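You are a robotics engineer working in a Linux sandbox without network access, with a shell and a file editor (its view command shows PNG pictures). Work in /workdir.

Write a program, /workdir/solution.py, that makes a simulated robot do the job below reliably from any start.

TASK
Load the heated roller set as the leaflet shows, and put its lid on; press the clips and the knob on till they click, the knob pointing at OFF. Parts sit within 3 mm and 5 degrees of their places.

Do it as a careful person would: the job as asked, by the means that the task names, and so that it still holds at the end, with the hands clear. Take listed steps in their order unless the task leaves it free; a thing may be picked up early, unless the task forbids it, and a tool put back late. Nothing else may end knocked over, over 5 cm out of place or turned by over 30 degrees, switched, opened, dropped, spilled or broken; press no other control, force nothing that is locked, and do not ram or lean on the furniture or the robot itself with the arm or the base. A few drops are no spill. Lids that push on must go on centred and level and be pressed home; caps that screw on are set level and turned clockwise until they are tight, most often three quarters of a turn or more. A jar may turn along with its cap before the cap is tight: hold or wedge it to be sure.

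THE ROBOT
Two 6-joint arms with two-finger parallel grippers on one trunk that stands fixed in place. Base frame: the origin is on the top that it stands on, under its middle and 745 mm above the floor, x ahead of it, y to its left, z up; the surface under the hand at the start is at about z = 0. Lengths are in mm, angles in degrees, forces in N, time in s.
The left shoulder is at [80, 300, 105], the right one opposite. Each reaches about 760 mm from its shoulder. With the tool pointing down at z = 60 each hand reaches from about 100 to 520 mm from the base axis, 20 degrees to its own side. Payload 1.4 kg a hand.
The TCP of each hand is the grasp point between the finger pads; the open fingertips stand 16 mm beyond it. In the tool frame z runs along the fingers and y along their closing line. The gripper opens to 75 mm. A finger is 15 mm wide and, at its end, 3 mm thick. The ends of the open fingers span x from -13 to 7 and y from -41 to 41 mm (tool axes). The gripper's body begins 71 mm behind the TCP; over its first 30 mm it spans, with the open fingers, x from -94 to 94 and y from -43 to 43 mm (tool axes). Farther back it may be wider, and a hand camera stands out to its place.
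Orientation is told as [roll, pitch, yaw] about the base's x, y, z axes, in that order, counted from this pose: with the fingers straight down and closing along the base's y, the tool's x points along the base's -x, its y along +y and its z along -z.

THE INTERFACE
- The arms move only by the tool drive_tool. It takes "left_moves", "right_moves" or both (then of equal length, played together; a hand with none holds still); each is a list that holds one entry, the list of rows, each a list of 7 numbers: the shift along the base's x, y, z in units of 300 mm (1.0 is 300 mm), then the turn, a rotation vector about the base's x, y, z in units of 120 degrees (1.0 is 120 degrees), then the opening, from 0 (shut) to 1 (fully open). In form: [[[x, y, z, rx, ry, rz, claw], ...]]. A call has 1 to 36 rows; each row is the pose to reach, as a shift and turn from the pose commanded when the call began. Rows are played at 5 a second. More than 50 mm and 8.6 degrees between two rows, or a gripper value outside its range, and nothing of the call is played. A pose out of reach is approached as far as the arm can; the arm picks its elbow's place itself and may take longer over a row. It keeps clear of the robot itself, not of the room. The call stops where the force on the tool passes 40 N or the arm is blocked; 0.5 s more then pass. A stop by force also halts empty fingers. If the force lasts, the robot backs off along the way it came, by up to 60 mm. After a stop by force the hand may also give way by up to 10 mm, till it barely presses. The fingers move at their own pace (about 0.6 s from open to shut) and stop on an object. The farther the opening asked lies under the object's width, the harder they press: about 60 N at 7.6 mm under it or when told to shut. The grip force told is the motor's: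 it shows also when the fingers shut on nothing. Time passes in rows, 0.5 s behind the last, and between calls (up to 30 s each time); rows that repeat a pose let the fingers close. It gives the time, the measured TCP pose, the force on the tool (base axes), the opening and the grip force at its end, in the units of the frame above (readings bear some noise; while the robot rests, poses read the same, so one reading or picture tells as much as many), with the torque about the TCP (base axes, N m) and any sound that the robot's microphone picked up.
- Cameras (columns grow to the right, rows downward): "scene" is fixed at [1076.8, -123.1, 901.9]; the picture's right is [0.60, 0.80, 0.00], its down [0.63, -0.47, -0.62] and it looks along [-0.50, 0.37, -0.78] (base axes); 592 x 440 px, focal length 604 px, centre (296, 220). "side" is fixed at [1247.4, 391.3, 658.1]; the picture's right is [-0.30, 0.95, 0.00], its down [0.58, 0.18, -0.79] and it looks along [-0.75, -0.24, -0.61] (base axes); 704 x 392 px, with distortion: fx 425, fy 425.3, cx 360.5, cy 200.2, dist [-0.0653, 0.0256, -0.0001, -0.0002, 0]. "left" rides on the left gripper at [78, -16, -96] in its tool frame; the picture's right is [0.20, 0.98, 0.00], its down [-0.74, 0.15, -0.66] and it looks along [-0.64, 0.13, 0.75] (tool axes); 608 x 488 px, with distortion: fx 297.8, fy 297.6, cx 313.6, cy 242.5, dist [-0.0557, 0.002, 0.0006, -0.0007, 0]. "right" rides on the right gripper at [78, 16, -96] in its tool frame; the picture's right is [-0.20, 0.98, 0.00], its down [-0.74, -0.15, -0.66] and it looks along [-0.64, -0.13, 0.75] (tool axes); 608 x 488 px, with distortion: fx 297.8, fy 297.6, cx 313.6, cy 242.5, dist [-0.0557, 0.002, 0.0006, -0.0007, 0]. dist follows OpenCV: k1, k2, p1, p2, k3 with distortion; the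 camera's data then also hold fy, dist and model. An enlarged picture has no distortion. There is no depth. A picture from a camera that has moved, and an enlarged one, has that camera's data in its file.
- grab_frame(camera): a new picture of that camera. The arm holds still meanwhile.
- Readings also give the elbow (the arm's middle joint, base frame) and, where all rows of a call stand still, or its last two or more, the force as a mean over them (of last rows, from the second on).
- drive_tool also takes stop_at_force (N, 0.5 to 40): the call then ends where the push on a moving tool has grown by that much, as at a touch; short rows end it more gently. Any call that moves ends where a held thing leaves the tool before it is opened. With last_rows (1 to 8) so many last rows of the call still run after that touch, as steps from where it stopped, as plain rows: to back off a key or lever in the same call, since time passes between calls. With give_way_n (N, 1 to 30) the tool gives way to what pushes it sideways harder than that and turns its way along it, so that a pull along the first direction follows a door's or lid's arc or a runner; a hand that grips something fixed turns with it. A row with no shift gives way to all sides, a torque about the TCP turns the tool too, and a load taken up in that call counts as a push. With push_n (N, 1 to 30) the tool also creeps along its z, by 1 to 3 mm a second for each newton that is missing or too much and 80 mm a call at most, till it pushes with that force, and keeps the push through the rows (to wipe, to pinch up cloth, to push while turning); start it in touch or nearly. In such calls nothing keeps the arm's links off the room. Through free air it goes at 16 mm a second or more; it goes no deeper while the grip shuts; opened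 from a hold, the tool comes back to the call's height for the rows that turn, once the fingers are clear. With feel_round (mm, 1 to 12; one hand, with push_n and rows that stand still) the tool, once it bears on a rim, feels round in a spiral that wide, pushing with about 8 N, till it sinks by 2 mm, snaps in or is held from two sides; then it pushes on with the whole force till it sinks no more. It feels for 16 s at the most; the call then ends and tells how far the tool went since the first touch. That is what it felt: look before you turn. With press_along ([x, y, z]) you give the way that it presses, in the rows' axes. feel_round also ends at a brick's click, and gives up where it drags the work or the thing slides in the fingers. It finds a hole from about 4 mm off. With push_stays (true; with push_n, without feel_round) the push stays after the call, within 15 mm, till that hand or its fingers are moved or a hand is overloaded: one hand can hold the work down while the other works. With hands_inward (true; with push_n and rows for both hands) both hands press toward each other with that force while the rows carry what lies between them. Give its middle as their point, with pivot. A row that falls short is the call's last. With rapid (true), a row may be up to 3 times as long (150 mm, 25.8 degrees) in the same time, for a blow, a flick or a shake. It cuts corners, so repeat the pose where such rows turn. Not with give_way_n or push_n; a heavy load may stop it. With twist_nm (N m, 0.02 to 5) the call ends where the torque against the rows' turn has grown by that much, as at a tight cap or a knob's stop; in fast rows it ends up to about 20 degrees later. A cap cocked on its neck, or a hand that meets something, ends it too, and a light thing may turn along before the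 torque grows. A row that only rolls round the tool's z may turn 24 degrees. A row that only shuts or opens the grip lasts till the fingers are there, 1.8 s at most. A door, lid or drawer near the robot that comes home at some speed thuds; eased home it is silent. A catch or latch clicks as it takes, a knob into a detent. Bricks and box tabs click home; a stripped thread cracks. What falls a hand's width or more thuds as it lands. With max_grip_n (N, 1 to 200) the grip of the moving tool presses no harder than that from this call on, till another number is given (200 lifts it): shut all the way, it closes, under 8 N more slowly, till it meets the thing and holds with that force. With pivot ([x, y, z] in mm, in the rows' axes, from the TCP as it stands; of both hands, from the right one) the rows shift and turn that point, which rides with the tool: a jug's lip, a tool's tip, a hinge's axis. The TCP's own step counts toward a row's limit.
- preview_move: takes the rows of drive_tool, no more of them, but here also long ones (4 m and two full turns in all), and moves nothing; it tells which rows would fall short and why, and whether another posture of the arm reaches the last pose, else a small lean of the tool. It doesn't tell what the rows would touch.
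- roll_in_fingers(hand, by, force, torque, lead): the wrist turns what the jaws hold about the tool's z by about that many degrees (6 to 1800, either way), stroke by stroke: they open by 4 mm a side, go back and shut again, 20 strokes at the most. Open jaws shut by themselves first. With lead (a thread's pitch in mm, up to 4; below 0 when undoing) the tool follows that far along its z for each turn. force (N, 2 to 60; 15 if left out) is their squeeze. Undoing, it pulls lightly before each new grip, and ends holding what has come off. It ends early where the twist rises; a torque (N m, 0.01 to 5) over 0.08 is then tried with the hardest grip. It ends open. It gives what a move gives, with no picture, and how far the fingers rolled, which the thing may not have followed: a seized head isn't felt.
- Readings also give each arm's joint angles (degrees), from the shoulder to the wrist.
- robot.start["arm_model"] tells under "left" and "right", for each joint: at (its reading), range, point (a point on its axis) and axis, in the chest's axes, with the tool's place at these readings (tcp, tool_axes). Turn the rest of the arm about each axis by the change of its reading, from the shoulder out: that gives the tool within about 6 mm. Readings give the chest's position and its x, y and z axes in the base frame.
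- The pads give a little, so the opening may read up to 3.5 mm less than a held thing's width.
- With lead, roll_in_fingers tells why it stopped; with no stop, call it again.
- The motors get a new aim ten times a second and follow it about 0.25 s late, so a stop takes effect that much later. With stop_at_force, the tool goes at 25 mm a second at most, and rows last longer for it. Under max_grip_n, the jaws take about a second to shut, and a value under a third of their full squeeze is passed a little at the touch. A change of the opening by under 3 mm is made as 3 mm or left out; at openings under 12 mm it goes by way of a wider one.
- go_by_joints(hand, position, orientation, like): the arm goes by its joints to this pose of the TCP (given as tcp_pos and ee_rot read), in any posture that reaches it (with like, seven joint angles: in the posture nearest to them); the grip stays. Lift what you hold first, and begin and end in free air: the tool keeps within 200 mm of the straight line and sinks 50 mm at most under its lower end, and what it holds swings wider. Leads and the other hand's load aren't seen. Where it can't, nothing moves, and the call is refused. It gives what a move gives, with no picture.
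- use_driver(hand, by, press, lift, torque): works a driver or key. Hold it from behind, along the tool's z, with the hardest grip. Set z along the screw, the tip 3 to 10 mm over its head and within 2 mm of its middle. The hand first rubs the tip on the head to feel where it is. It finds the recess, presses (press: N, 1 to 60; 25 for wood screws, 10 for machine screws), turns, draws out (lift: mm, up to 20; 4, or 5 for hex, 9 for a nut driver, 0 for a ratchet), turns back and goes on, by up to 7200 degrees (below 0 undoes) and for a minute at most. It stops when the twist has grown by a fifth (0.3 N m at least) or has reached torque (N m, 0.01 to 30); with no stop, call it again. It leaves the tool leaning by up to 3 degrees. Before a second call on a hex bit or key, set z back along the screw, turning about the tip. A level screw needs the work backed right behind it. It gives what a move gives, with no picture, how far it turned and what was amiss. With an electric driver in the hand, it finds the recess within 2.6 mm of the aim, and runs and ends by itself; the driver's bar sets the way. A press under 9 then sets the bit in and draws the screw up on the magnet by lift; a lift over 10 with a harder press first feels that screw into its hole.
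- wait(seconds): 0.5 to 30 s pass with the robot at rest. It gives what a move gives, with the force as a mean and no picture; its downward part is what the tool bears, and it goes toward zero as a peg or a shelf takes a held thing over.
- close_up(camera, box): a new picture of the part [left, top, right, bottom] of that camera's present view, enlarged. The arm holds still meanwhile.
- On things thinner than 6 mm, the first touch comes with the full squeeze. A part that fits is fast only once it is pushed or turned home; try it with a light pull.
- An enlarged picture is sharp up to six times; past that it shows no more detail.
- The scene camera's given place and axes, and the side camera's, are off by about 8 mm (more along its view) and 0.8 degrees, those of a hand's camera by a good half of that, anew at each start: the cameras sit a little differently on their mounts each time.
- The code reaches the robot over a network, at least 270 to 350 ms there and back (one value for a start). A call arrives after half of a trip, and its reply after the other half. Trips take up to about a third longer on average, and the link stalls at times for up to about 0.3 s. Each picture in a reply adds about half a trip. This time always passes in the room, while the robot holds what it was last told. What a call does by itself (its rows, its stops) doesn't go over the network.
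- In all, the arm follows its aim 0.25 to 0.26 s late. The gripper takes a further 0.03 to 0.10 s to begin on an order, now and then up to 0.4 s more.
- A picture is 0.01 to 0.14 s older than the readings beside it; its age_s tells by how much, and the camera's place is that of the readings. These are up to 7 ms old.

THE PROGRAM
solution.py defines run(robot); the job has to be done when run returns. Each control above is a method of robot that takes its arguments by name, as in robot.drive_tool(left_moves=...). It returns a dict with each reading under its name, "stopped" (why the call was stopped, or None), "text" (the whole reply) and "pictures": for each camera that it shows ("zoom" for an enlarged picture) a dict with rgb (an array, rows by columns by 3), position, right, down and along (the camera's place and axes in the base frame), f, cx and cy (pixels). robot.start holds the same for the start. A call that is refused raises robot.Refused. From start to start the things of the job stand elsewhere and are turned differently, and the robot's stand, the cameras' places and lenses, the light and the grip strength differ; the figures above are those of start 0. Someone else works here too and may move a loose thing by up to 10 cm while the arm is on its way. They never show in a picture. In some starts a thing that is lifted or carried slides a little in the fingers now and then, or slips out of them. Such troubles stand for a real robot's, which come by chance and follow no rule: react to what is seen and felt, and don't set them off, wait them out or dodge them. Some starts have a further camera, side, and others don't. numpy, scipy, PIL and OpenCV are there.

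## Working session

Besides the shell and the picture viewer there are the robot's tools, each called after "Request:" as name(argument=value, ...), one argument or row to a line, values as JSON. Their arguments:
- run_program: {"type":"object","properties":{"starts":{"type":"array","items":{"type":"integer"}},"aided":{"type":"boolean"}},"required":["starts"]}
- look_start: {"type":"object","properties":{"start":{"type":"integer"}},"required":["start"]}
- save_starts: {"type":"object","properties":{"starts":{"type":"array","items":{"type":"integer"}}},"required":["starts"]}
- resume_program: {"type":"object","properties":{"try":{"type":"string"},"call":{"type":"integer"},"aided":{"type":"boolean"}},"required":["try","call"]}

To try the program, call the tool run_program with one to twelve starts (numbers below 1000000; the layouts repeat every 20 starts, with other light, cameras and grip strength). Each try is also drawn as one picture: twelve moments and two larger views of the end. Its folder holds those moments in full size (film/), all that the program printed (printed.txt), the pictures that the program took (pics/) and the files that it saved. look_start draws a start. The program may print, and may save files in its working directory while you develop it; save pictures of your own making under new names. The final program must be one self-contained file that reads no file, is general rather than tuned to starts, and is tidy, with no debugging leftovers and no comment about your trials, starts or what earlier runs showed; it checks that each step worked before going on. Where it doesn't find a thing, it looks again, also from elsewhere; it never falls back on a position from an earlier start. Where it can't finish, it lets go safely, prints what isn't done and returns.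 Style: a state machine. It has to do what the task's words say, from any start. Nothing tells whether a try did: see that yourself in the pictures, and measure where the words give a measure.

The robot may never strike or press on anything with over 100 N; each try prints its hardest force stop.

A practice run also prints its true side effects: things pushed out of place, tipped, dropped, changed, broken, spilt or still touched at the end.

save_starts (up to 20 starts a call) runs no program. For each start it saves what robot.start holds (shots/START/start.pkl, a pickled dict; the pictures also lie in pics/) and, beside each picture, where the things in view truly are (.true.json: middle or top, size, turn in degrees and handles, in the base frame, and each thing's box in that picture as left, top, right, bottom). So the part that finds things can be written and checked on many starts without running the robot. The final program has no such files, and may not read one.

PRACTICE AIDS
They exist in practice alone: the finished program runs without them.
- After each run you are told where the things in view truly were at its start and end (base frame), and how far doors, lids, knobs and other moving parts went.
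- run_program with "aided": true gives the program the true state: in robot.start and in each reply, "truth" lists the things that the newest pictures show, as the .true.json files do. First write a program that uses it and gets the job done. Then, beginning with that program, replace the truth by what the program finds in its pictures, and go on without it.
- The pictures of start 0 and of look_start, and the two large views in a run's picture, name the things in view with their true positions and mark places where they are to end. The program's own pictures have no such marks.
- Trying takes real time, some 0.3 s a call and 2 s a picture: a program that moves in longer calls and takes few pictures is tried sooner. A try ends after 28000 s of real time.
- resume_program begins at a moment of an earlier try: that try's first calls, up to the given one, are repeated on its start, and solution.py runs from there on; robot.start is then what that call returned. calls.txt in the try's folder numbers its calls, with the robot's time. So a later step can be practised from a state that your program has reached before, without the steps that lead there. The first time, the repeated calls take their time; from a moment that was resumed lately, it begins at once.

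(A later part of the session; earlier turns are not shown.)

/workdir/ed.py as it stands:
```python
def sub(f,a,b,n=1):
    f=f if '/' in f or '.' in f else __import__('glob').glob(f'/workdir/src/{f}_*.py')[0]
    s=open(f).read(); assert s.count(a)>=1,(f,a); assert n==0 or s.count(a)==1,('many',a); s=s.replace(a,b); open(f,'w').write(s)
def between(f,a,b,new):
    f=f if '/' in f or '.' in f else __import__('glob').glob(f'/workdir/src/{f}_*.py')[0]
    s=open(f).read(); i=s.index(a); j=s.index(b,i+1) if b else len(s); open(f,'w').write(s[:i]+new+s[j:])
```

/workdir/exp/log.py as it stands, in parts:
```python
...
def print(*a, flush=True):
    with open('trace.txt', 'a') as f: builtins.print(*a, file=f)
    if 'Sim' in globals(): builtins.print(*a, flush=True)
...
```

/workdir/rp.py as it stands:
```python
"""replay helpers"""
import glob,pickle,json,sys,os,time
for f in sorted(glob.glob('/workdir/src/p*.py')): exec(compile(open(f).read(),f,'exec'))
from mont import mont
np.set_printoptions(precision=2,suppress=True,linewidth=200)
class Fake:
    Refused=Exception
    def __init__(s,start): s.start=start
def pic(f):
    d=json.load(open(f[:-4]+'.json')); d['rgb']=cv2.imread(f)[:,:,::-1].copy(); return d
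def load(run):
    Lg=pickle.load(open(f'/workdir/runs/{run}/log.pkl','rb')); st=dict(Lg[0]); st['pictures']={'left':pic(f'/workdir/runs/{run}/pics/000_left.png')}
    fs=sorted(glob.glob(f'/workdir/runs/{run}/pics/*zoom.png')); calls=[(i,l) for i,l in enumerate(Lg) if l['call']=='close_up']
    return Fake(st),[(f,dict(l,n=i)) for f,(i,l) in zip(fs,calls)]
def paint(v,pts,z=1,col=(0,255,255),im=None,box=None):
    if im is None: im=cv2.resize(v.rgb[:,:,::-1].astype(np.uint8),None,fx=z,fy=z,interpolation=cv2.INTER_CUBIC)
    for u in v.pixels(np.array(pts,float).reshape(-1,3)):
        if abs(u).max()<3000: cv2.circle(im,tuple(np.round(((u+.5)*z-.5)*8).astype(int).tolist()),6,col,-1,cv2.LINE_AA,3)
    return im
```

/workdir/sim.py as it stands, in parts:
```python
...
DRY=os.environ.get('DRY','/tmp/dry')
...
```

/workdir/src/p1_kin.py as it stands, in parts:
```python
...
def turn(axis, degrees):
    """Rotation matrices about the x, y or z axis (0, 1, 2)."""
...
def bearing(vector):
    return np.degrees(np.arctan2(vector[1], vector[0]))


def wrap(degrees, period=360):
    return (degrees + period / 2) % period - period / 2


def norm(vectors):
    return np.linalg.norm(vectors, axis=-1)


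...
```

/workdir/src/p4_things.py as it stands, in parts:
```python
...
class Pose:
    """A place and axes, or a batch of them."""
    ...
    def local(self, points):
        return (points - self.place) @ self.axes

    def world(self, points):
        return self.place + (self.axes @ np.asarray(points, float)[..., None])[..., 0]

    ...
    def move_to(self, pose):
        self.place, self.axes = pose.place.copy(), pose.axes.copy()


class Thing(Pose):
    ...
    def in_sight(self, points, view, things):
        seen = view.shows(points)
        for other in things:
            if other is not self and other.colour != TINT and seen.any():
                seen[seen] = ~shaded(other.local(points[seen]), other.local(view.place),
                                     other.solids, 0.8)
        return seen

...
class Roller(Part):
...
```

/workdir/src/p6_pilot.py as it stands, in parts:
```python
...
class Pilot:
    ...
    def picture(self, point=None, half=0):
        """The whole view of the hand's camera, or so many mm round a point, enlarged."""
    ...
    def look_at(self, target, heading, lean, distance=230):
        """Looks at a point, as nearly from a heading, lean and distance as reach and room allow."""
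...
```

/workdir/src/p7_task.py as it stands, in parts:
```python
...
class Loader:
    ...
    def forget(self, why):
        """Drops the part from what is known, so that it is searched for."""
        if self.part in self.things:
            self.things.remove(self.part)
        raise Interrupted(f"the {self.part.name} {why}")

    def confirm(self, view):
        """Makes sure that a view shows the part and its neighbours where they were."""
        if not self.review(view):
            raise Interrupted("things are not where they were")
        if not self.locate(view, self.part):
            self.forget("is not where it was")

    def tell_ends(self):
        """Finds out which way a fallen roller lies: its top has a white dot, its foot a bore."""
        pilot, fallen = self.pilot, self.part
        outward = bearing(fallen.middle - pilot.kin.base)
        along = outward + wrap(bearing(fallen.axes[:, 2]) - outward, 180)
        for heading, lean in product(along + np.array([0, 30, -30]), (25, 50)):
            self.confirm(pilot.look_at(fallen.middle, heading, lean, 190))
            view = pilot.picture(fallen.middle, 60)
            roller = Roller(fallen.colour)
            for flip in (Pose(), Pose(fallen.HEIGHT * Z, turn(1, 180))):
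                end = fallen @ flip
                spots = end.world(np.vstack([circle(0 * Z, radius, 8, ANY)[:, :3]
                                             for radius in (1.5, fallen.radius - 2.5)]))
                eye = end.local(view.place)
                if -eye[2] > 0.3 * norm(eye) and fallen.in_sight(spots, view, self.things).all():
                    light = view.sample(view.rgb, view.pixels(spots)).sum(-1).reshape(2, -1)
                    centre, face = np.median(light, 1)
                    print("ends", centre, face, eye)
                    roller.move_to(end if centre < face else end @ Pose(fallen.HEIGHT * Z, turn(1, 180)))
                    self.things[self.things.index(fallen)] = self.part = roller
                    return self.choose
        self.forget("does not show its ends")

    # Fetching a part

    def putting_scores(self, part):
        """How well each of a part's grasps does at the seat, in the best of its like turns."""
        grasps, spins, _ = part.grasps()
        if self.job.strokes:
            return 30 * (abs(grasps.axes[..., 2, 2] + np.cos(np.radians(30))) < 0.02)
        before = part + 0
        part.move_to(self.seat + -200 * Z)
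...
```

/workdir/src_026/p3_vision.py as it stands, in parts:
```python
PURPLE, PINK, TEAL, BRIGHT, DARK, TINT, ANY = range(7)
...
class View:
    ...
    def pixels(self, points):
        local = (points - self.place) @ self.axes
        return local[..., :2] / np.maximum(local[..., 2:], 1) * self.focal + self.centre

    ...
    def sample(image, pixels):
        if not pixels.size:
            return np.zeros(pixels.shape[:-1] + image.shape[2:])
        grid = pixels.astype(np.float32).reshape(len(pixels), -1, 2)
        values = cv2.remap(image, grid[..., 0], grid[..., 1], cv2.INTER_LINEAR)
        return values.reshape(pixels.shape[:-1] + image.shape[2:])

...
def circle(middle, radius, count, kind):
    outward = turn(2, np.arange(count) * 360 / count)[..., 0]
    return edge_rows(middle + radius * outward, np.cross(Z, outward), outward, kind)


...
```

```bash
cd /workdir && python3 - <<'E'
from ed import *
between('p7','    def tell_ends(self):','    # Fetching a part','''    def tell_ends(self):
        """Finds out which way a fallen roller lies: its top has a white dot, its foot a bore."""
        pilot, fallen = self.pilot, self.part
        outward = bearing(fallen.middle - pilot.kin.base)
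        along = outward + wrap(bearing(fallen.axes[:, 2]) - outward, 180)
        marks = np.vstack([circle(0 * Z, radius, 8, ANY)[:, :3]
                           for radius in (1.5, fallen.radius - 2.5)])
        for heading, lean in product(along + np.array([0, 30, -30]), (15, 40)):
            self.confirm(pilot.look_at(fallen.middle, heading, lean, 190))
            view = pilot.picture(fallen.middle, 60)
            ends = [fallen, fallen @ Pose(fallen.HEIGHT * Z, turn(1, 180))]
            near, far = sorted(ends, key=lambda end: end.local(view.place)[2])
            eye, spots = near.local(view.place), near.world(marks)
            if -eye[2] > 0.3 * norm(eye) and fallen.in_sight(spots, view, self.things).all():
                whiteness = view.sample(view.rgb, view.pixels(spots)).min(-1)
                centre, face = np.median(whiteness.reshape(2, -1), 1)
                print("ends", centre, face, eye)
                self.things[self.things.index(fallen)] = self.part = Roller(fallen.colour)
                self.part.move_to(far if centre > 1.2 * face else near)
                return self.choose
        self.forget("does not show its ends")

''')
E
cat > mk2.sh <<'E'
#!/bin/sh
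# mk2.sh name start ENV... : one mock run in the background
n=$1; s=$2; shift; shift
env "$@" OMP_NUM_THREADS=1 OPENBLAS_NUM_THREADS=1 DRY=/tmp/dry$n timeout 550 python3 sim.py $s exp/log.py > /tmp/m_$n.txt 2>&1
E
chmod +x mk2.sh; (./mk2.sh a 0 FALL=6,279,195,37 & ./mk2.sh b 11 FALL=6,281,206,190 CLIP=1; wait); for n in a b; do grep -E 'SIM (touch|grasp|released)|^ends|^[a-z_]+: ' /tmp/m_$n.txt | grep -v -E 'medium|small' | cut -c1-130 | head -50; tail -2 /tmp/m_$n.txt | cut -c1-250; done
```

```text
   SIM grasp large roller [-205.  140.    9.] side 0.7 lean 28 heading -21
   SIM touch roller on lid top -0.3
   SIM touch roller on lid top -0.2
   SIM touch roller on lid top -2.2
   SIM touch roller on lid top -0.7
   SIM released large roller off [-57.2  90.9 -45.9] tilt 0.4 yaw 21.0 t 107
   SIM grasp large roller [-175.2  162.9    9. ] side 0.4 lean 60 heading -11
   SIM released large roller off [ 0.3 -1.1 17.7] tilt 0.2 yaw 13.2 t 140
   SIM grasp large roller [-337.    8.    9.] side 1.0 lean 52 heading -77
   SIM released large roller off [ 0.2  0.2 15.6] tilt 0.6 yaw 58.2 t 170
   SIM grasp large roller [-205.  -58.    9.] side 0.2 lean 40 heading 13
   SIM released large roller off [-0.6  0.2 14.4] tilt 0.4 yaw -41.6 t 199
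ends 28.634766 55.359375 [152.1  22.6 -79.6]
   SIM touch large roller [254.2 176.3  25.5] -2.7 call 110
   SIM grasp large roller [-296.7   60.5   25.5] side 0.9 lean 10 heading 126
   SIM released large roller off [-83.1  27.6 -28.9] tilt 90.3 yaw -12.8 t 233
   SIM grasp large roller [-201.1   99.6   25.5] side -0.4 lean 34 heading -100
   SIM released large roller off [ 0.   0.1 15.5] tilt 0.4 yaw -30.1 t 272
   SIM grasp clip [-60. 145.   9.] side 0.7 lean 16 heading -5
   SIM released clip off [-0.2  0.2  4.9] tilt 0.6 yaw 0.1 t 551
   SIM grasp clip [-118.   -72.    51.2] side -0.4 lean 13 heading 2
   SIM released clip off [ 0. -0.  0.] tilt 0.0 yaw 0.0 t 568
   SIM grasp clip [  0. 145.   9.] side 0.5 lean 16 heading 7
   SIM released clip off [ 0.6 -0.6  6.6] tilt 0.3 yaw -0.1 t 601
   SIM touch clip [434.7  80.9  51.2] -1.5 call 322
   SIM grasp clip [-118.   -38.    51.2] side 0.7 lean 13 heading 1
   SIM released clip off [-0. -0.  0.] tilt 0.0 yaw 0.0 t 619
   SIM grasp clip [ 60. 145.   9.] side -0.6 lean 32 heading -7
   SIM released clip off [0.  0.2 4.9] tilt 0.5 yaw -0.2 t 652
   SIM grasp clip [-118.    -4.    51.2] side -0.5 lean 13 heading 2
   SIM released clip off [-0.  0.  0.] tilt 0.0 yaw 0.0 t 670
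   SIM touch clip [434.1 114.9  51.2] -1.4 call 363
   SIM grasp clip [120. 145.   9.] side -0.1 lean 40 heading 5
   SIM released clip off [0.  0.7 5.5] tilt 0.4 yaw 0.7 t 703
   SIM grasp clip [-118.    30.    51.2] side 0.1 lean 13 heading 1
   SIM released clip off [0. 0. 0.] tilt 0.0 yaw 0.0 t 722
   SIM grasp knob [-125.  145.    9.] side -0.1 lean 12 heading -106
   SIM released knob off [-2.5  1.6  0.9] tilt 1.3 yaw -1.2 t 758
   SIM grasp lid [251.  127.5   9. ] side 0.3 lean 77 heading -9
   SIM released lid off [-0.1 -5.9 59.4] tilt 0.1 yaw 89.9 t 789
   SIM grasp lid [ 37.9  -5.9 113.2] side -0.1 lean 56 heading -19
   SIM released lid off [-159.6    5.   -43.6] tilt 0.0 yaw 79.2 t 819
   SIM grasp lid [-277.6  -33.     9. ] side 0.8 lean 48 heading -110
   SIM released lid off [-0.6  0.3 -2.2] tilt 0.1 yaw -179.9 t 860
t 877.3500000000005 troubles ['left 0']
sim time 877 pics 145 calls 473 cpu 74
   SIM grasp large roller [-205.  140.    9.] side 0.1 lean 28 heading -26
   SIM touch roller on lid top -0.7
   SIM touch roller on lid top -2.5
   SIM touch roller on lid top -1.6
   SIM touch roller on lid top -0.7
   SIM touch roller on lid top -3.2
   SIM touch roller on lid top -0.2
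   SIM touch roller on lid top -0.2
   SIM touch roller on lid top -0.1
   SIM released large roller off [-65.3  71.  -44.7] tilt 0.5 yaw 17.8 t 152
   SIM grasp large roller [-183.3  143.     9. ] side 0.8 lean 60 heading -54
   SIM released large roller off [-0.6  0.5 15.4] tilt 0.4 yaw 49.8 t 189
   SIM grasp large roller [-337.    8.    9.] side 0.3 lean 48 heading -78
   SIM released large roller off [ 0.9  0.4 15.7] tilt 0.2 yaw 59.0 t 219
   SIM grasp large roller [-205.  -58.    9.] side -0.7 lean 40 heading 13
   SIM released large roller off [-0.5 -0.3 15.9] tilt 0.2 yaw -36.8 t 248
ends 248.07227 68.32422 [156.3  23.1 -79.8]
   SIM grasp large roller [-243.1   70.9   25.5] side 0.9 lean 10 heading -82
   SIM released large roller off [-68.8  39.6 -28.7] tilt 90.4 yaw -10.1 t 277
   SIM grasp large roller [-186.8  111.6   25.5] side 0.3 lean 34 heading -100
   SIM released large roller off [ 0.4  0.5 16.2] tilt 0.3 yaw -20.0 t 316
   SIM grasp clip [  0. 145.   9.] side 0.6 lean 20 heading 3
   SIM released clip off [-0.7 -0.   4.8] tilt 0.6 yaw 0.1 t 593
   SIM touch clip [431.6  64.2  51.2] -1.5 call 306
   SIM grasp clip [-118.   -72.    51.2] side 0.1 lean 13 heading -2
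   SIM released clip off [ 0. -0.  0.] tilt 0.0 yaw 0.0 t 611
   SIM grasp clip [ 60. 145.   9.] side 0.4 lean 32 heading -10
   SIM released clip off [ 0.1 -0.1  5.9] tilt 0.5 yaw -0.0 t 642
   SIM grasp clip [-118.   -38.    51.2] side 0.6 lean 13 heading -2
   SIM released clip off [ 0. -0.  0.] tilt 0.0 yaw 0.0 t 660
   SIM grasp clip [120. 145.   9.] side 0.9 lean 44 heading 2
   SIM released clip off [ 0.6 -0.3  6.5] tilt 0.5 yaw 0.6 t 696
   SIM grasp clip [-118.    -4.    51.2] side -0.2 lean 13 heading -2
   SIM released clip off [0. 0. 0.] tilt 0.0 yaw 0.0 t 714
   SIM grasp clip [-72. 118.   9.] side 0.5 lean 20 heading -98
   SIM released clip off [-84.6  37.8 -46.3] tilt 0.3 yaw 82.4 t 739
   SIM grasp clip [-202.6  109.8    9. ] side 0.4 lean 16 heading 81
   SIM released clip off [-1.3  0.2  5.6] tilt 0.8 yaw 0.1 t 773
   SIM grasp clip [-118.    30.    51.2] side -0.1 lean 13 heading -2
   SIM released clip off [0. 0. 0.] tilt 0.0 yaw 0.0 t 791
   SIM grasp knob [-125.  145.    9.] side 0.7 lean 16 heading -110
   SIM released knob off [-1.7  1.1  1.4] tilt 1.0 yaw -1.4 t 826
   SIM grasp lid [241.6 128.1   9. ] side -0.1 lean 77 heading -9
   SIM released lid off [ 0.2 -6.  62. ] tilt 0.1 yaw 89.9 t 857
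   SIM grasp lid [ 38.2  -6.  113.2] side 0.3 lean 56 heading -17
   SIM released lid off [-157.4   13.9  -43. ] tilt 0.1 yaw 82.0 t 887
   SIM grasp lid [-275.4  -58.1    9. ] side 0.6 lean 48 heading -105
   SIM released lid off [-0.7  0.5 -0.5] tilt 0.1 yaw 180.0 t 929
t 945.5499999999998 troubles ['left 0']
sim time 946 pics 151 calls 499 cpu 86
```

```bash
cd /workdir && wc -l src/p*.py && ls runs 2>/dev/null | tail -5; ls
```

```text
   131 src/p1_kin.py
   133 src/p2_arm.py
   251 src/p3_vision.py
   375 src/p4_things.py
   204 src/p5_calibration.py
   288 src/p6_pilot.py
   734 src/p7_task.py
  2116 total
028_start36
028_start44
028_start47
028_start50
028_start51
V.pkl
V2.pkl
an1.py
an2.py
ba.py
ba2.py
c1.py
c2.py
c3.py
c4.py
c5.py
dr.py
dry.py
e1.py
e2.py
e3.py
e4.py
e5.py
e6.py
e7.py
ed.py
exp
fit2.py
fit3.py
fitarm.py
g1.py
geo.py
h1.py
h2.py
h3.py
h4.py
h5.py
h6.py
k1.py
k10.py
k11.py
k12.py
k13.py
k14.py
k15.py
k16.py
k17.py
k2.py
k3.py
k4.py
k5.py
k6.py
k7.py
k8.py
k9.py
kin.py
l1.py
l2.py
l3.py
l4.py
l5.py
lidr.py
mk.sh
mk2.sh
mocks.sh
mont.py
ms.py
pics
replay.py
rp.py
runs
rv.py
shots
sim.py
solution.py
src
src_025
src_026
st.py
start0
t1.py
t2.py
t3.py
t_clip.py
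tr.py
trk.pkl
trk.py
tx.py
tx2.py
tx3.py
tx4.py
v
vis0.py
xlib.py
```

```bash
cd /workdir && cat src/p7_task.py | sed -n 1,420p
```

```text
class Job:
    """One part to be put on its seat, which is given in the heater's axes.

    On its way there it may be used for some strokes that draw the lid nearer.
    """

    def __init__(self, make, seat, strokes=0):
        self.make, self.seat, self.strokes = make, Pose(seat), strokes
        self.name = make().name
        self.effort = self.misses = 0


class Loader:
    """The state machine. Each state is a method that returns the next one.

    find_heater -> calibrate -> search, and then for each part:
    choose -> approach -> grasp -> carry -> align -> insert -> release -> (press ->) verify.
    A part that cannot go on as it is held goes from carry to set_down and back to choose.
    The first roller goes from carry to hook and back, till the lid is in reach.
    The lid goes from choose by stretch to grasp, and ends in check_lid.
    A state that is interrupted is followed by recover.
    """

    MAX_EFFORT, TROUBLE_EFFORT = 160, 10
    BENCH = range(120, 921, 40), range(-60, 341, 40), [MAT]
    # Where the camera looks for parts: x, y, heading, lean, distance.
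    SPOTS = [(480, 280, -70, 10, 230), (630, 280, -55, 30, 230), (800, 180, -20, 32, 440),
             (320, 240, -70, 0, 230), (240, 240, -90, 0, 230), (240, 110, -90, 0, 230),
             (330, 110, -70, 0, 230), (450, 40, -40, 20, 230)]

    def __init__(self, robot):
        self.pilot = Pilot(robot)
        self.arm, self.hand, self.heater = self.pilot.arm, self.pilot.hand, self.pilot.heater
        self.things = self.pilot.things
        self.jobs = ([Job(partial(Roller, size), post) for size in range(3)
                      for post in Heater.POSTS[size][::-1]]
                     + [Job(Clip, slot) for slot in Heater.SLOTS]
                     + [Job(Knob, Heater.SPINDLE), Job(Lid, Heater.LID_SEAT)])
        self.job.strokes = 6
        self.part = self.grasp_pose = None
        self.calibrated = False
        self.searches = self.spin = self.gap = 0
        self.pulls = 2

    @property
    def job(self):
        return self.jobs[0]

    @property
    def seat(self):
        return self.heater @ self.job.seat

    @property
    def offset(self):
        """Where the part is, from its seat."""
        return self.seat.local(self.part.place)

    @property
    def overreach(self):
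        """By how much the seat lies farther out than the arm can put a part with ease."""
        return norm((self.seat.place - self.pilot.kin.base)[:2]) - 664

    def loose(self, name=None):
        return [thing for thing in self.things if isinstance(thing, Part) and not thing.carrier
                and name in (None, thing.name)]

    def run(self, state):
        while self.jobs and self.job.effort < self.MAX_EFFORT:
            self.job.effort += 1
            state = self.attempt(state)
        if self.pilot.held:
            self.attempt(self.set_down)
        if self.pilot.held:
            self.attempt(self.put_down)
        self.attempt(self.withdraw)
        if self.jobs:
            print("Not done:", ", ".join(job.name for job in self.jobs))

    def attempt(self, state):
        try:
            return state()
        except (Interrupted, self.pilot.robot.Refused, ValueError, cv2.error) as trouble:
            print(f"{state.__name__}: {trouble}")
            for job in self.jobs[:1]:
                job.effort += self.TROUBLE_EFFORT
            lost = isinstance(trouble, HeaterLost) or not self.calibrated
            return self.find_heater if lost else self.recover

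    # Finding things

    def find_heater(self):
        pilot, calibration = self.pilot, self.pilot.calibration
        seated = [thing.hold.place for thing in self.things if thing.carrier is self.heater]
        filled = [[int(any(norm(post - place) < 1 for place in seated)) for post in row]
                  for row in Heater.POSTS]
        for heading, reach in ((-20, 400), (-20, 340), (5, 400), (-45, 400), (-20, 460)):
            place = pilot.kin.base + turn(2, heading) @ [reach, 0, 240 if seated else 190]
            pilot.go(Pose(place, hand_axes(heading, 22)))
            view, before = pilot.picture(), calibration.x.copy()
            score, calibration.x[calibration.HEATER] = find_heater(view, filled)
            pilot.place_view(view)
            if score > 0.15 and pilot.refit(view, 30):
                if self.heater not in self.things:
                    self.things.append(self.heater)
                return self.recover if self.calibrated else self.calibrate
            calibration.x = before
            pilot.place_view(view)
        raise HeaterLost("the heater is not to be seen")

    def calibrate(self):
        """Looks at the posts from all sides, which shows how hand and camera truly lie."""
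        for x, heading, lean, distance in (
                (20, -40, 20, 260), (0, -85, 15, 240), (60, -30, 45, 280), (90, -10, 55, 230),
                (0, 10, 25, 250), (-30, 40, 15, 230), (-70, -10, 5, 230)):
            view = self.pilot.look_at(self.heater.world([x, 0, 50]), heading, lean, distance)
            self.mind_heater(view)
        self.calibrated = True
        return self.search

    def mind_heater(self, view):
        """Looks at the heater from above if a view should have shown it and did not."""
        if view.heater_due and not view.heater_seen:
            self.check_heater()

    def check_heater(self):
        if not self.pilot.look_at(self.heater.world([10, 0, 50]), -22, 18, 260).heater_seen:
            raise HeaterLost("the heater is not where it was")

    def search(self):
        """Looks over the bench till it has seen all the parts that are still to go on."""
        spots = self.SPOTS
        if self.part:
            spots = sorted(spots, key=lambda spot: norm(self.part.place[:2] - spot[:2]))
        swing, views = (0, 35, -30)[self.searches % 3], []
        self.searches += 1
        for x, y, heading, lean, distance in spots:
            view = self.pilot.look_at(np.array([x, y, 30]), heading + swing, lean + abs(swing) / 3,
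                                      distance)
            views.append(view)
            self.review(view)
            for job in {job.name: job for job in self.missing()}.values():
                self.discover(view, job.make, *self.BENCH)
            self.mind_heater(view)
            if not self.missing():
                break
        for view, size in product(views, range(3)):
            if any(job.name == Roller(size).name for job in self.missing()):
                self.discover(view, partial(FallenRoller, size), *self.BENCH)
        if self.job.make is Lid and self.missing():
            x, y, z = self.seat.place
            view = self.pilot.look_at(self.seat.place + 60 * Z, swing - 20, 20, 330)
            self.discover(view, Lid, [x], [y], [z, z + Roller.HEIGHT])
        if not self.loose(self.job.name):
            raise Interrupted(f"no {self.job.name} was found")
        return self.choose

    def missing(self):
        return [job for job in self.jobs
                if len(self.loose(job.name)) < sum(other.name == job.name for other in self.jobs)]

    def discover(self, view, make, *grid):
        """Adds the parts of one kind that a view shows standing near the places of a grid."""
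        probe, found, tiles = make(), [], np.array(list(product(*grid)))
        reach = np.minimum(probe.RANGE, 4 * (view.place[2] - tiles[:, 2] - probe.bounds[1, 2]))
        near = norm(tiles - view.place) < reach
        for tile in tiles[near & view.shows(tiles + probe.bounds.mean(0))]:
            if probe.hunt(view, tile, 20, probe.CELL, probe.TURN_STEP) > 0.2:
                found.append((probe.refine(view), probe + 0))
        for _, pose in sorted(found, key=lambda item: -item[0]):
            part = make()
            part.move_to(pose)
            if all(thing.distances(part.world(part.skin)).min() > -3 for thing in self.things):
                fitting, in_sight = part.fit([view], self.things, reach=0.75 * part.CELL)
                if fitting > 0.7 and in_sight > 0.6:
                    self.things.append(part)

    def locate(self, view, part):
        """Fits a loose part; tells whether it is there, or None if it is hidden."""
        before, standing = part + 0, part.axes[2, 2] > 0.99
        if standing:
            height = MAT if part.place[2] < MAT + 6 else part.place[2]
            part.move_to(Pose([*part.place[:2], height], turn(2, bearing(part.axes[:, 0]))))
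        level = part + 0
        fitting, in_sight = part.fit([view], self.things)
        if standing and fitting < 0.85 and in_sight > 0.6:
            first = part + 0
            part.move_to(level)
            part.refine(view)
            rival = part.fit([view], self.things)
            if rival[0] > max(fitting + 0.1, 0.68) and rival[1] > 0.6:
                return True
            part.move_to(first)
        if fitting > 0.55 and in_sight > 0.35:
            return True
        part.move_to(before)
        return False if in_sight > 0.7 and fitting < 0.35 else None

    def review(self, view):
        """Forgets the loose parts that are no longer where they were; tells whether all are."""
        gone = [part for part in self.loose() if norm(part.place - view.place) < part.RANGE - 90
                and self.locate(view, part) is False]
        for part in gone:
            self.things.remove(part)
        return not gone

    def forget(self, why):
        """Drops the part from what is known, so that it is searched for."""
        if self.part in self.things:
            self.things.remove(self.part)
        raise Interrupted(f"the {self.part.name} {why}")

    def confirm(self, view):
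        """Makes sure that a view shows the part and its neighbours where they were."""
        if not self.review(view):
            raise Interrupted("things are not where they were")
        if not self.locate(view, self.part):
            self.forget("is not where it was")

    def tell_ends(self):
        """Finds out which way a fallen roller lies: its top has a white dot, its foot a bore."""
        pilot, fallen = self.pilot, self.part
        outward = bearing(fallen.middle - pilot.kin.base)
        along = outward + wrap(bearing(fallen.axes[:, 2]) - outward, 180)
        marks = np.vstack([circle(0 * Z, radius, 8, ANY)[:, :3]
                           for radius in (1.5, fallen.radius - 2.5)])
        for heading, lean in product(along + np.array([0, 30, -30]), (15, 40)):
            self.confirm(pilot.look_at(fallen.middle, heading, lean, 190))
            view = pilot.picture(fallen.middle, 60)
            ends = [fallen, fallen @ Pose(fallen.HEIGHT * Z, turn(1, 180))]
            near, far = sorted(ends, key=lambda end: end.local(view.place)[2])
            eye, spots = near.local(view.place), near.world(marks)
            if -eye[2] > 0.3 * norm(eye) and fallen.in_sight(spots, view, self.things).all():
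                whiteness = view.sample(view.rgb, view.pixels(spots)).min(-1)
                centre, face = np.median(whiteness.reshape(2, -1), 1)
                print("ends", centre, face, eye)
                self.things[self.things.index(fallen)] = self.part = Roller(fallen.colour)
                self.part.move_to(far if centre > 1.2 * face else near)
                return self.choose
        self.forget("does not show its ends")

    # Fetching a part

    def putting_scores(self, part):
        """How well each of a part's grasps does at the seat, in the best of its like turns."""
        grasps, spins, _ = part.grasps()
        if self.job.strokes:
            return 30 * (abs(grasps.axes[..., 2, 2] + np.cos(np.radians(30))) < 0.02)
        before = part + 0
        part.move_to(self.seat + -200 * Z)
        scores = self.pilot.rate((self.seat + part.DEPTHS[1] * Z) @ grasps,
                                 part.HOVER + 5 - part.DEPTHS[1], part.width + part.RELEASE)
        part.move_to(before)
        alike = (spins[0][:, None] - spins[0]) % part.SYMMETRY == 0
        return np.where(alike, scores[:, None], -100).max(-1)

    def best_grasp(self, part, putting, gap=16):
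        """The score and pose of the best grasp among those with a putting score."""
        grasps, _, drawbacks = part.grasps()
        usable = putting > 0
        grasps = grasps[usable]
        rise = 110 if isinstance(part, Lid) and part.place[2] < Heater.DECK - 10 else 38
        taking = self.pilot.rate(part @ grasps, rise, part.width + gap)
        if not (taking > 0).any():
            return 0, None
        eyes = (part @ grasps + 15 * Z).world(self.pilot.calibration.mount_place)
        hidden = np.any([shaded(other.local(eyes * 0 + part.middle), other.local(eyes),
                                other.solids, 6) for other in self.things if other is not part], 0)
        scores = (taking > 0) * (80 + taking + (putting - drawbacks)[usable] - 10 * hidden)
        return scores.max(), grasps[scores.argmax()]

    def choose(self):
        """Picks the part and the grasp that leave most room where it lies and where it goes.

        A part that sits badly on the heater comes first.
        """
        parts = self.loose(self.job.name)
        if not parts:
            return self.search
        if self.overreach > 0 and self.pulls:
            return self.pull_heater
        parts = ([part for part in parts if part.place[2] > Heater.DECK - 10]
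                 or [part for part in parts if part.axes[2, 2] > 0.5] or parts)
        if isinstance(parts[0], FallenRoller):
            self.part = parts[0]
            return self.tell_ends
        direct = self.putting_scores(parts[0])
        for self.gap, putting in product((16, 8), (direct, np.ones_like(direct))):
            choices = [(*self.best_grasp(part, putting, self.gap), part) for part in parts]
            score, self.grasp_pose, self.part = max(choices, key=lambda choice: choice[0])
            if score:
                return self.approach
        if isinstance(self.part, Lid):
            return self.stretch
        self.forget("is out of reach")

    def approach(self):
        pilot, part, planned = self.pilot, self.part, self.part + 0
        self.arm.opening = part.width + self.gap
        pilot.go(part @ self.grasp_pose + 38 * Z)
        self.confirm(pilot.look())
        change = planned.inverse() @ part
        if norm(change.place) > 6 or norm(spin_of(change.axes)) > 8:
            return self.choose
        if self.gap < 16:
            pilot.settle(part @ self.grasp_pose + 28 * Z, within=1, tries=3)
        pilot.slide(part @ self.grasp_pose)
        if not self.review(pilot.look()):
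            raise Interrupted("things are not where they were")
        pilot.settle(part @ self.grasp_pose, within=1.3, tries=3)
        return self.grasp

    # Things that lie far

    def pull_heater(self):
        """Draws the heater a little toward the robot by the nearest post on its middle line."""
        pilot, post = self.pilot, Pose(Heater.POSTS[PINK, 0] + 34 * Z)
        self.pulls -= 1
        self.arm.opening, leans = 30, np.arange(40, 65, 4)
        grips = post @ Pose(np.zeros((len(leans), 3)), hand_axes(0, leans))
        scores = pilot.rate(self.heater @ grips, 36, self.arm.opening)
        if scores.max() < 0:
            return self.choose
        grip = grips[(scores + 0.5 * leans * (scores > 0)).argmax()]
        pilot.go(self.heater @ grip + 36 * Z)
        self.mind_heater(pilot.look())
        pilot.slide(self.heater @ grip)
        pilot.settle(self.heater @ grip, within=1.5, tries=2)
        pilot.grip(0)
        start = self.hand.place
        try:
            pilot.drag(-min(self.overreach + 16, 35) * self.heater.axes[:, 0])
        finally:
            pilot.calibration.shift_heater(self.hand.place - start)
            pilot.grip(30)
        pilot.rise(135)
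        self.check_heater()
        return self.choose

    def sight_lid(self):
        """Looks behind the heater for the lid."""
        for heading in (-15, 5, -35):
            known = self.loose(Lid.name)
            spot = known[0].middle if known else self.heater.world([275, 60, 50])
            view = self.pilot.look_at(spot, heading, 36, 380)
            if self.pilot.held:
                self.check_hold(view)
            self.review(view)
            if not self.loose(Lid.name):
                self.discover(view, Lid, *(k + np.arange(-120, 121, 40) for k in spot[:2]), [MAT])
            for lid in self.loose(Lid.name):
                if self.locate(view, lid):
                    return lid
        raise Interrupted("the lid is not to be seen")

    def plan_pinch(self, lid):
        """The best pose for taking the lid's handle by the fingertips, and what it lacks.

        The camera then hangs low before the lid, and needs room beside the heater.
        """
        pilot = self.pilot
        lean, swing, depth = np.transpose(list(product(range(60, 87, 2), range(-25, 11, 5),
                                                       (11, 8, 5, 2))))
        axes = hand_axes(bearing(lid.place - pilot.kin.base) + swing, lean)
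        poses = Pose(lid.world(Lid.NECK * Z) + (depth - Hand.TIP)[:, None] * axes[..., 2], axes)
        q, short = pilot.calibration.solve(poses)
        gone = [part for part in self.loose() if part is not lid]
        room = pilot.room(q, lid.width + 16, loaded=False, without=gone)
        lack = (np.maximum(11 - depth, 0) + 0.7 * np.maximum(40 - q[:, 2], 0)
                + np.maximum(12 - room, 0) + 100 * ((short > 0.1) | (room < 2)))
        best = (lack + 0.03 * abs(swing) + 0.03 * lean).argmin()
        print("pinch", norm((lid.place - pilot.kin.base)[:2]), self.heater.local(lid.place), lean[best], swing[best], depth[best], q[best], room[best], lack[best])
        return poses[best], lack[best]

    def plan_hook(self, lid):
        """The tool pose that lays the held roller beside the lid's handle, and the stroke.

        The stroke goes sideways and as far inward as the slanted roller can draw the handle.
        """
        pilot, roller = self.pilot, self.part
        inward, aside, _ = self.heater.world(Lid.PARKING) - lid.place
        aside = aside if aside > max(15, -1.5 * inward) else -45
        stroke = np.array([np.clip(inward, -0.5 * abs(aside), 0), aside, 0])
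        skew, slope, roll, overlap, lift = np.transpose(list(product(
            (0, 6, 12, 18), (8, 16, 24), range(0, 360, 10), (18, 12, 6), (2, 6))))
        along = turn(2, bearing(stroke) - np.sign(aside) * (skew + 90))
        feet = lid.place + (along @ np.c_[overlap, np.full(len(lift), -np.sign(aside) * 38),
                                          Lid.TOP + roller.radius + lift][..., None])[..., 0]
        poses = Pose(feet, along @ turn(1, slope - 90) @ turn(2, roll)) @ roller.hold.inverse()
        stroke += 10 * stroke / norm(stroke)
        (q, short), (end, end_short) = (pilot.calibration.solve(poses + k * stroke) for k in (0, 1))
        fine = np.flatnonzero(np.maximum(short, end_short) < 0.1)
        if not len(fine):
            return None, None
        room = np.minimum(pilot.room(q[fine], loaded=False), pilot.room(end[fine], without=[lid]))
        scores = (np.interp(room, (0, 6, 14), (-40, -5, 0)) + 0.6 * np.minimum(q[fine, 2], 44)
                  + (0.8 * overlap - 0.3 * skew - 0.1 * slope - 0.4 * lift)[fine])
        best = fine[scores.argmax()]
        print("hook", stroke, skew[best], slope[best], overlap[best], lift[best], q[best], room[scores.argmax()])
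        return (poses[best], stroke) if room[scores.argmax()] > 1 else (None, None)

    def hook(self):
        """Draws the lid into easy reach by its handle, with the held roller as a hook."""
        pilot = self.pilot
        self.job.strokes -= 1
        lid = self.sight_lid()
        lack = self.plan_pinch(lid)[1]
        pose, stroke = self.plan_hook(lid) if lack > 8 - self.job.strokes else (None, None)
        if pose is None:
            self.job.strokes = 0
            return self.carry
        pilot.go(pose + 14 * Z)
        pilot.settle(pose, self.part.hold.place, within=2.5, tries=3, height=0.7)
        print("hooked", (self.hand @ self.part.hold).place - (pose @ self.part.hold).place)
        way = stroke / norm(stroke)
        pilot.slide(pose + stroke, speed=6, push=1.6 * way - 0.9 * Z)
        print("swept", (self.hand @ self.part.hold).place - (pose @ self.part.hold).place - stroke)
        lid.place = lid.place + stroke - 10 * way
        pilot.slide(self.hand + (5 * Z - 14 * way))
```

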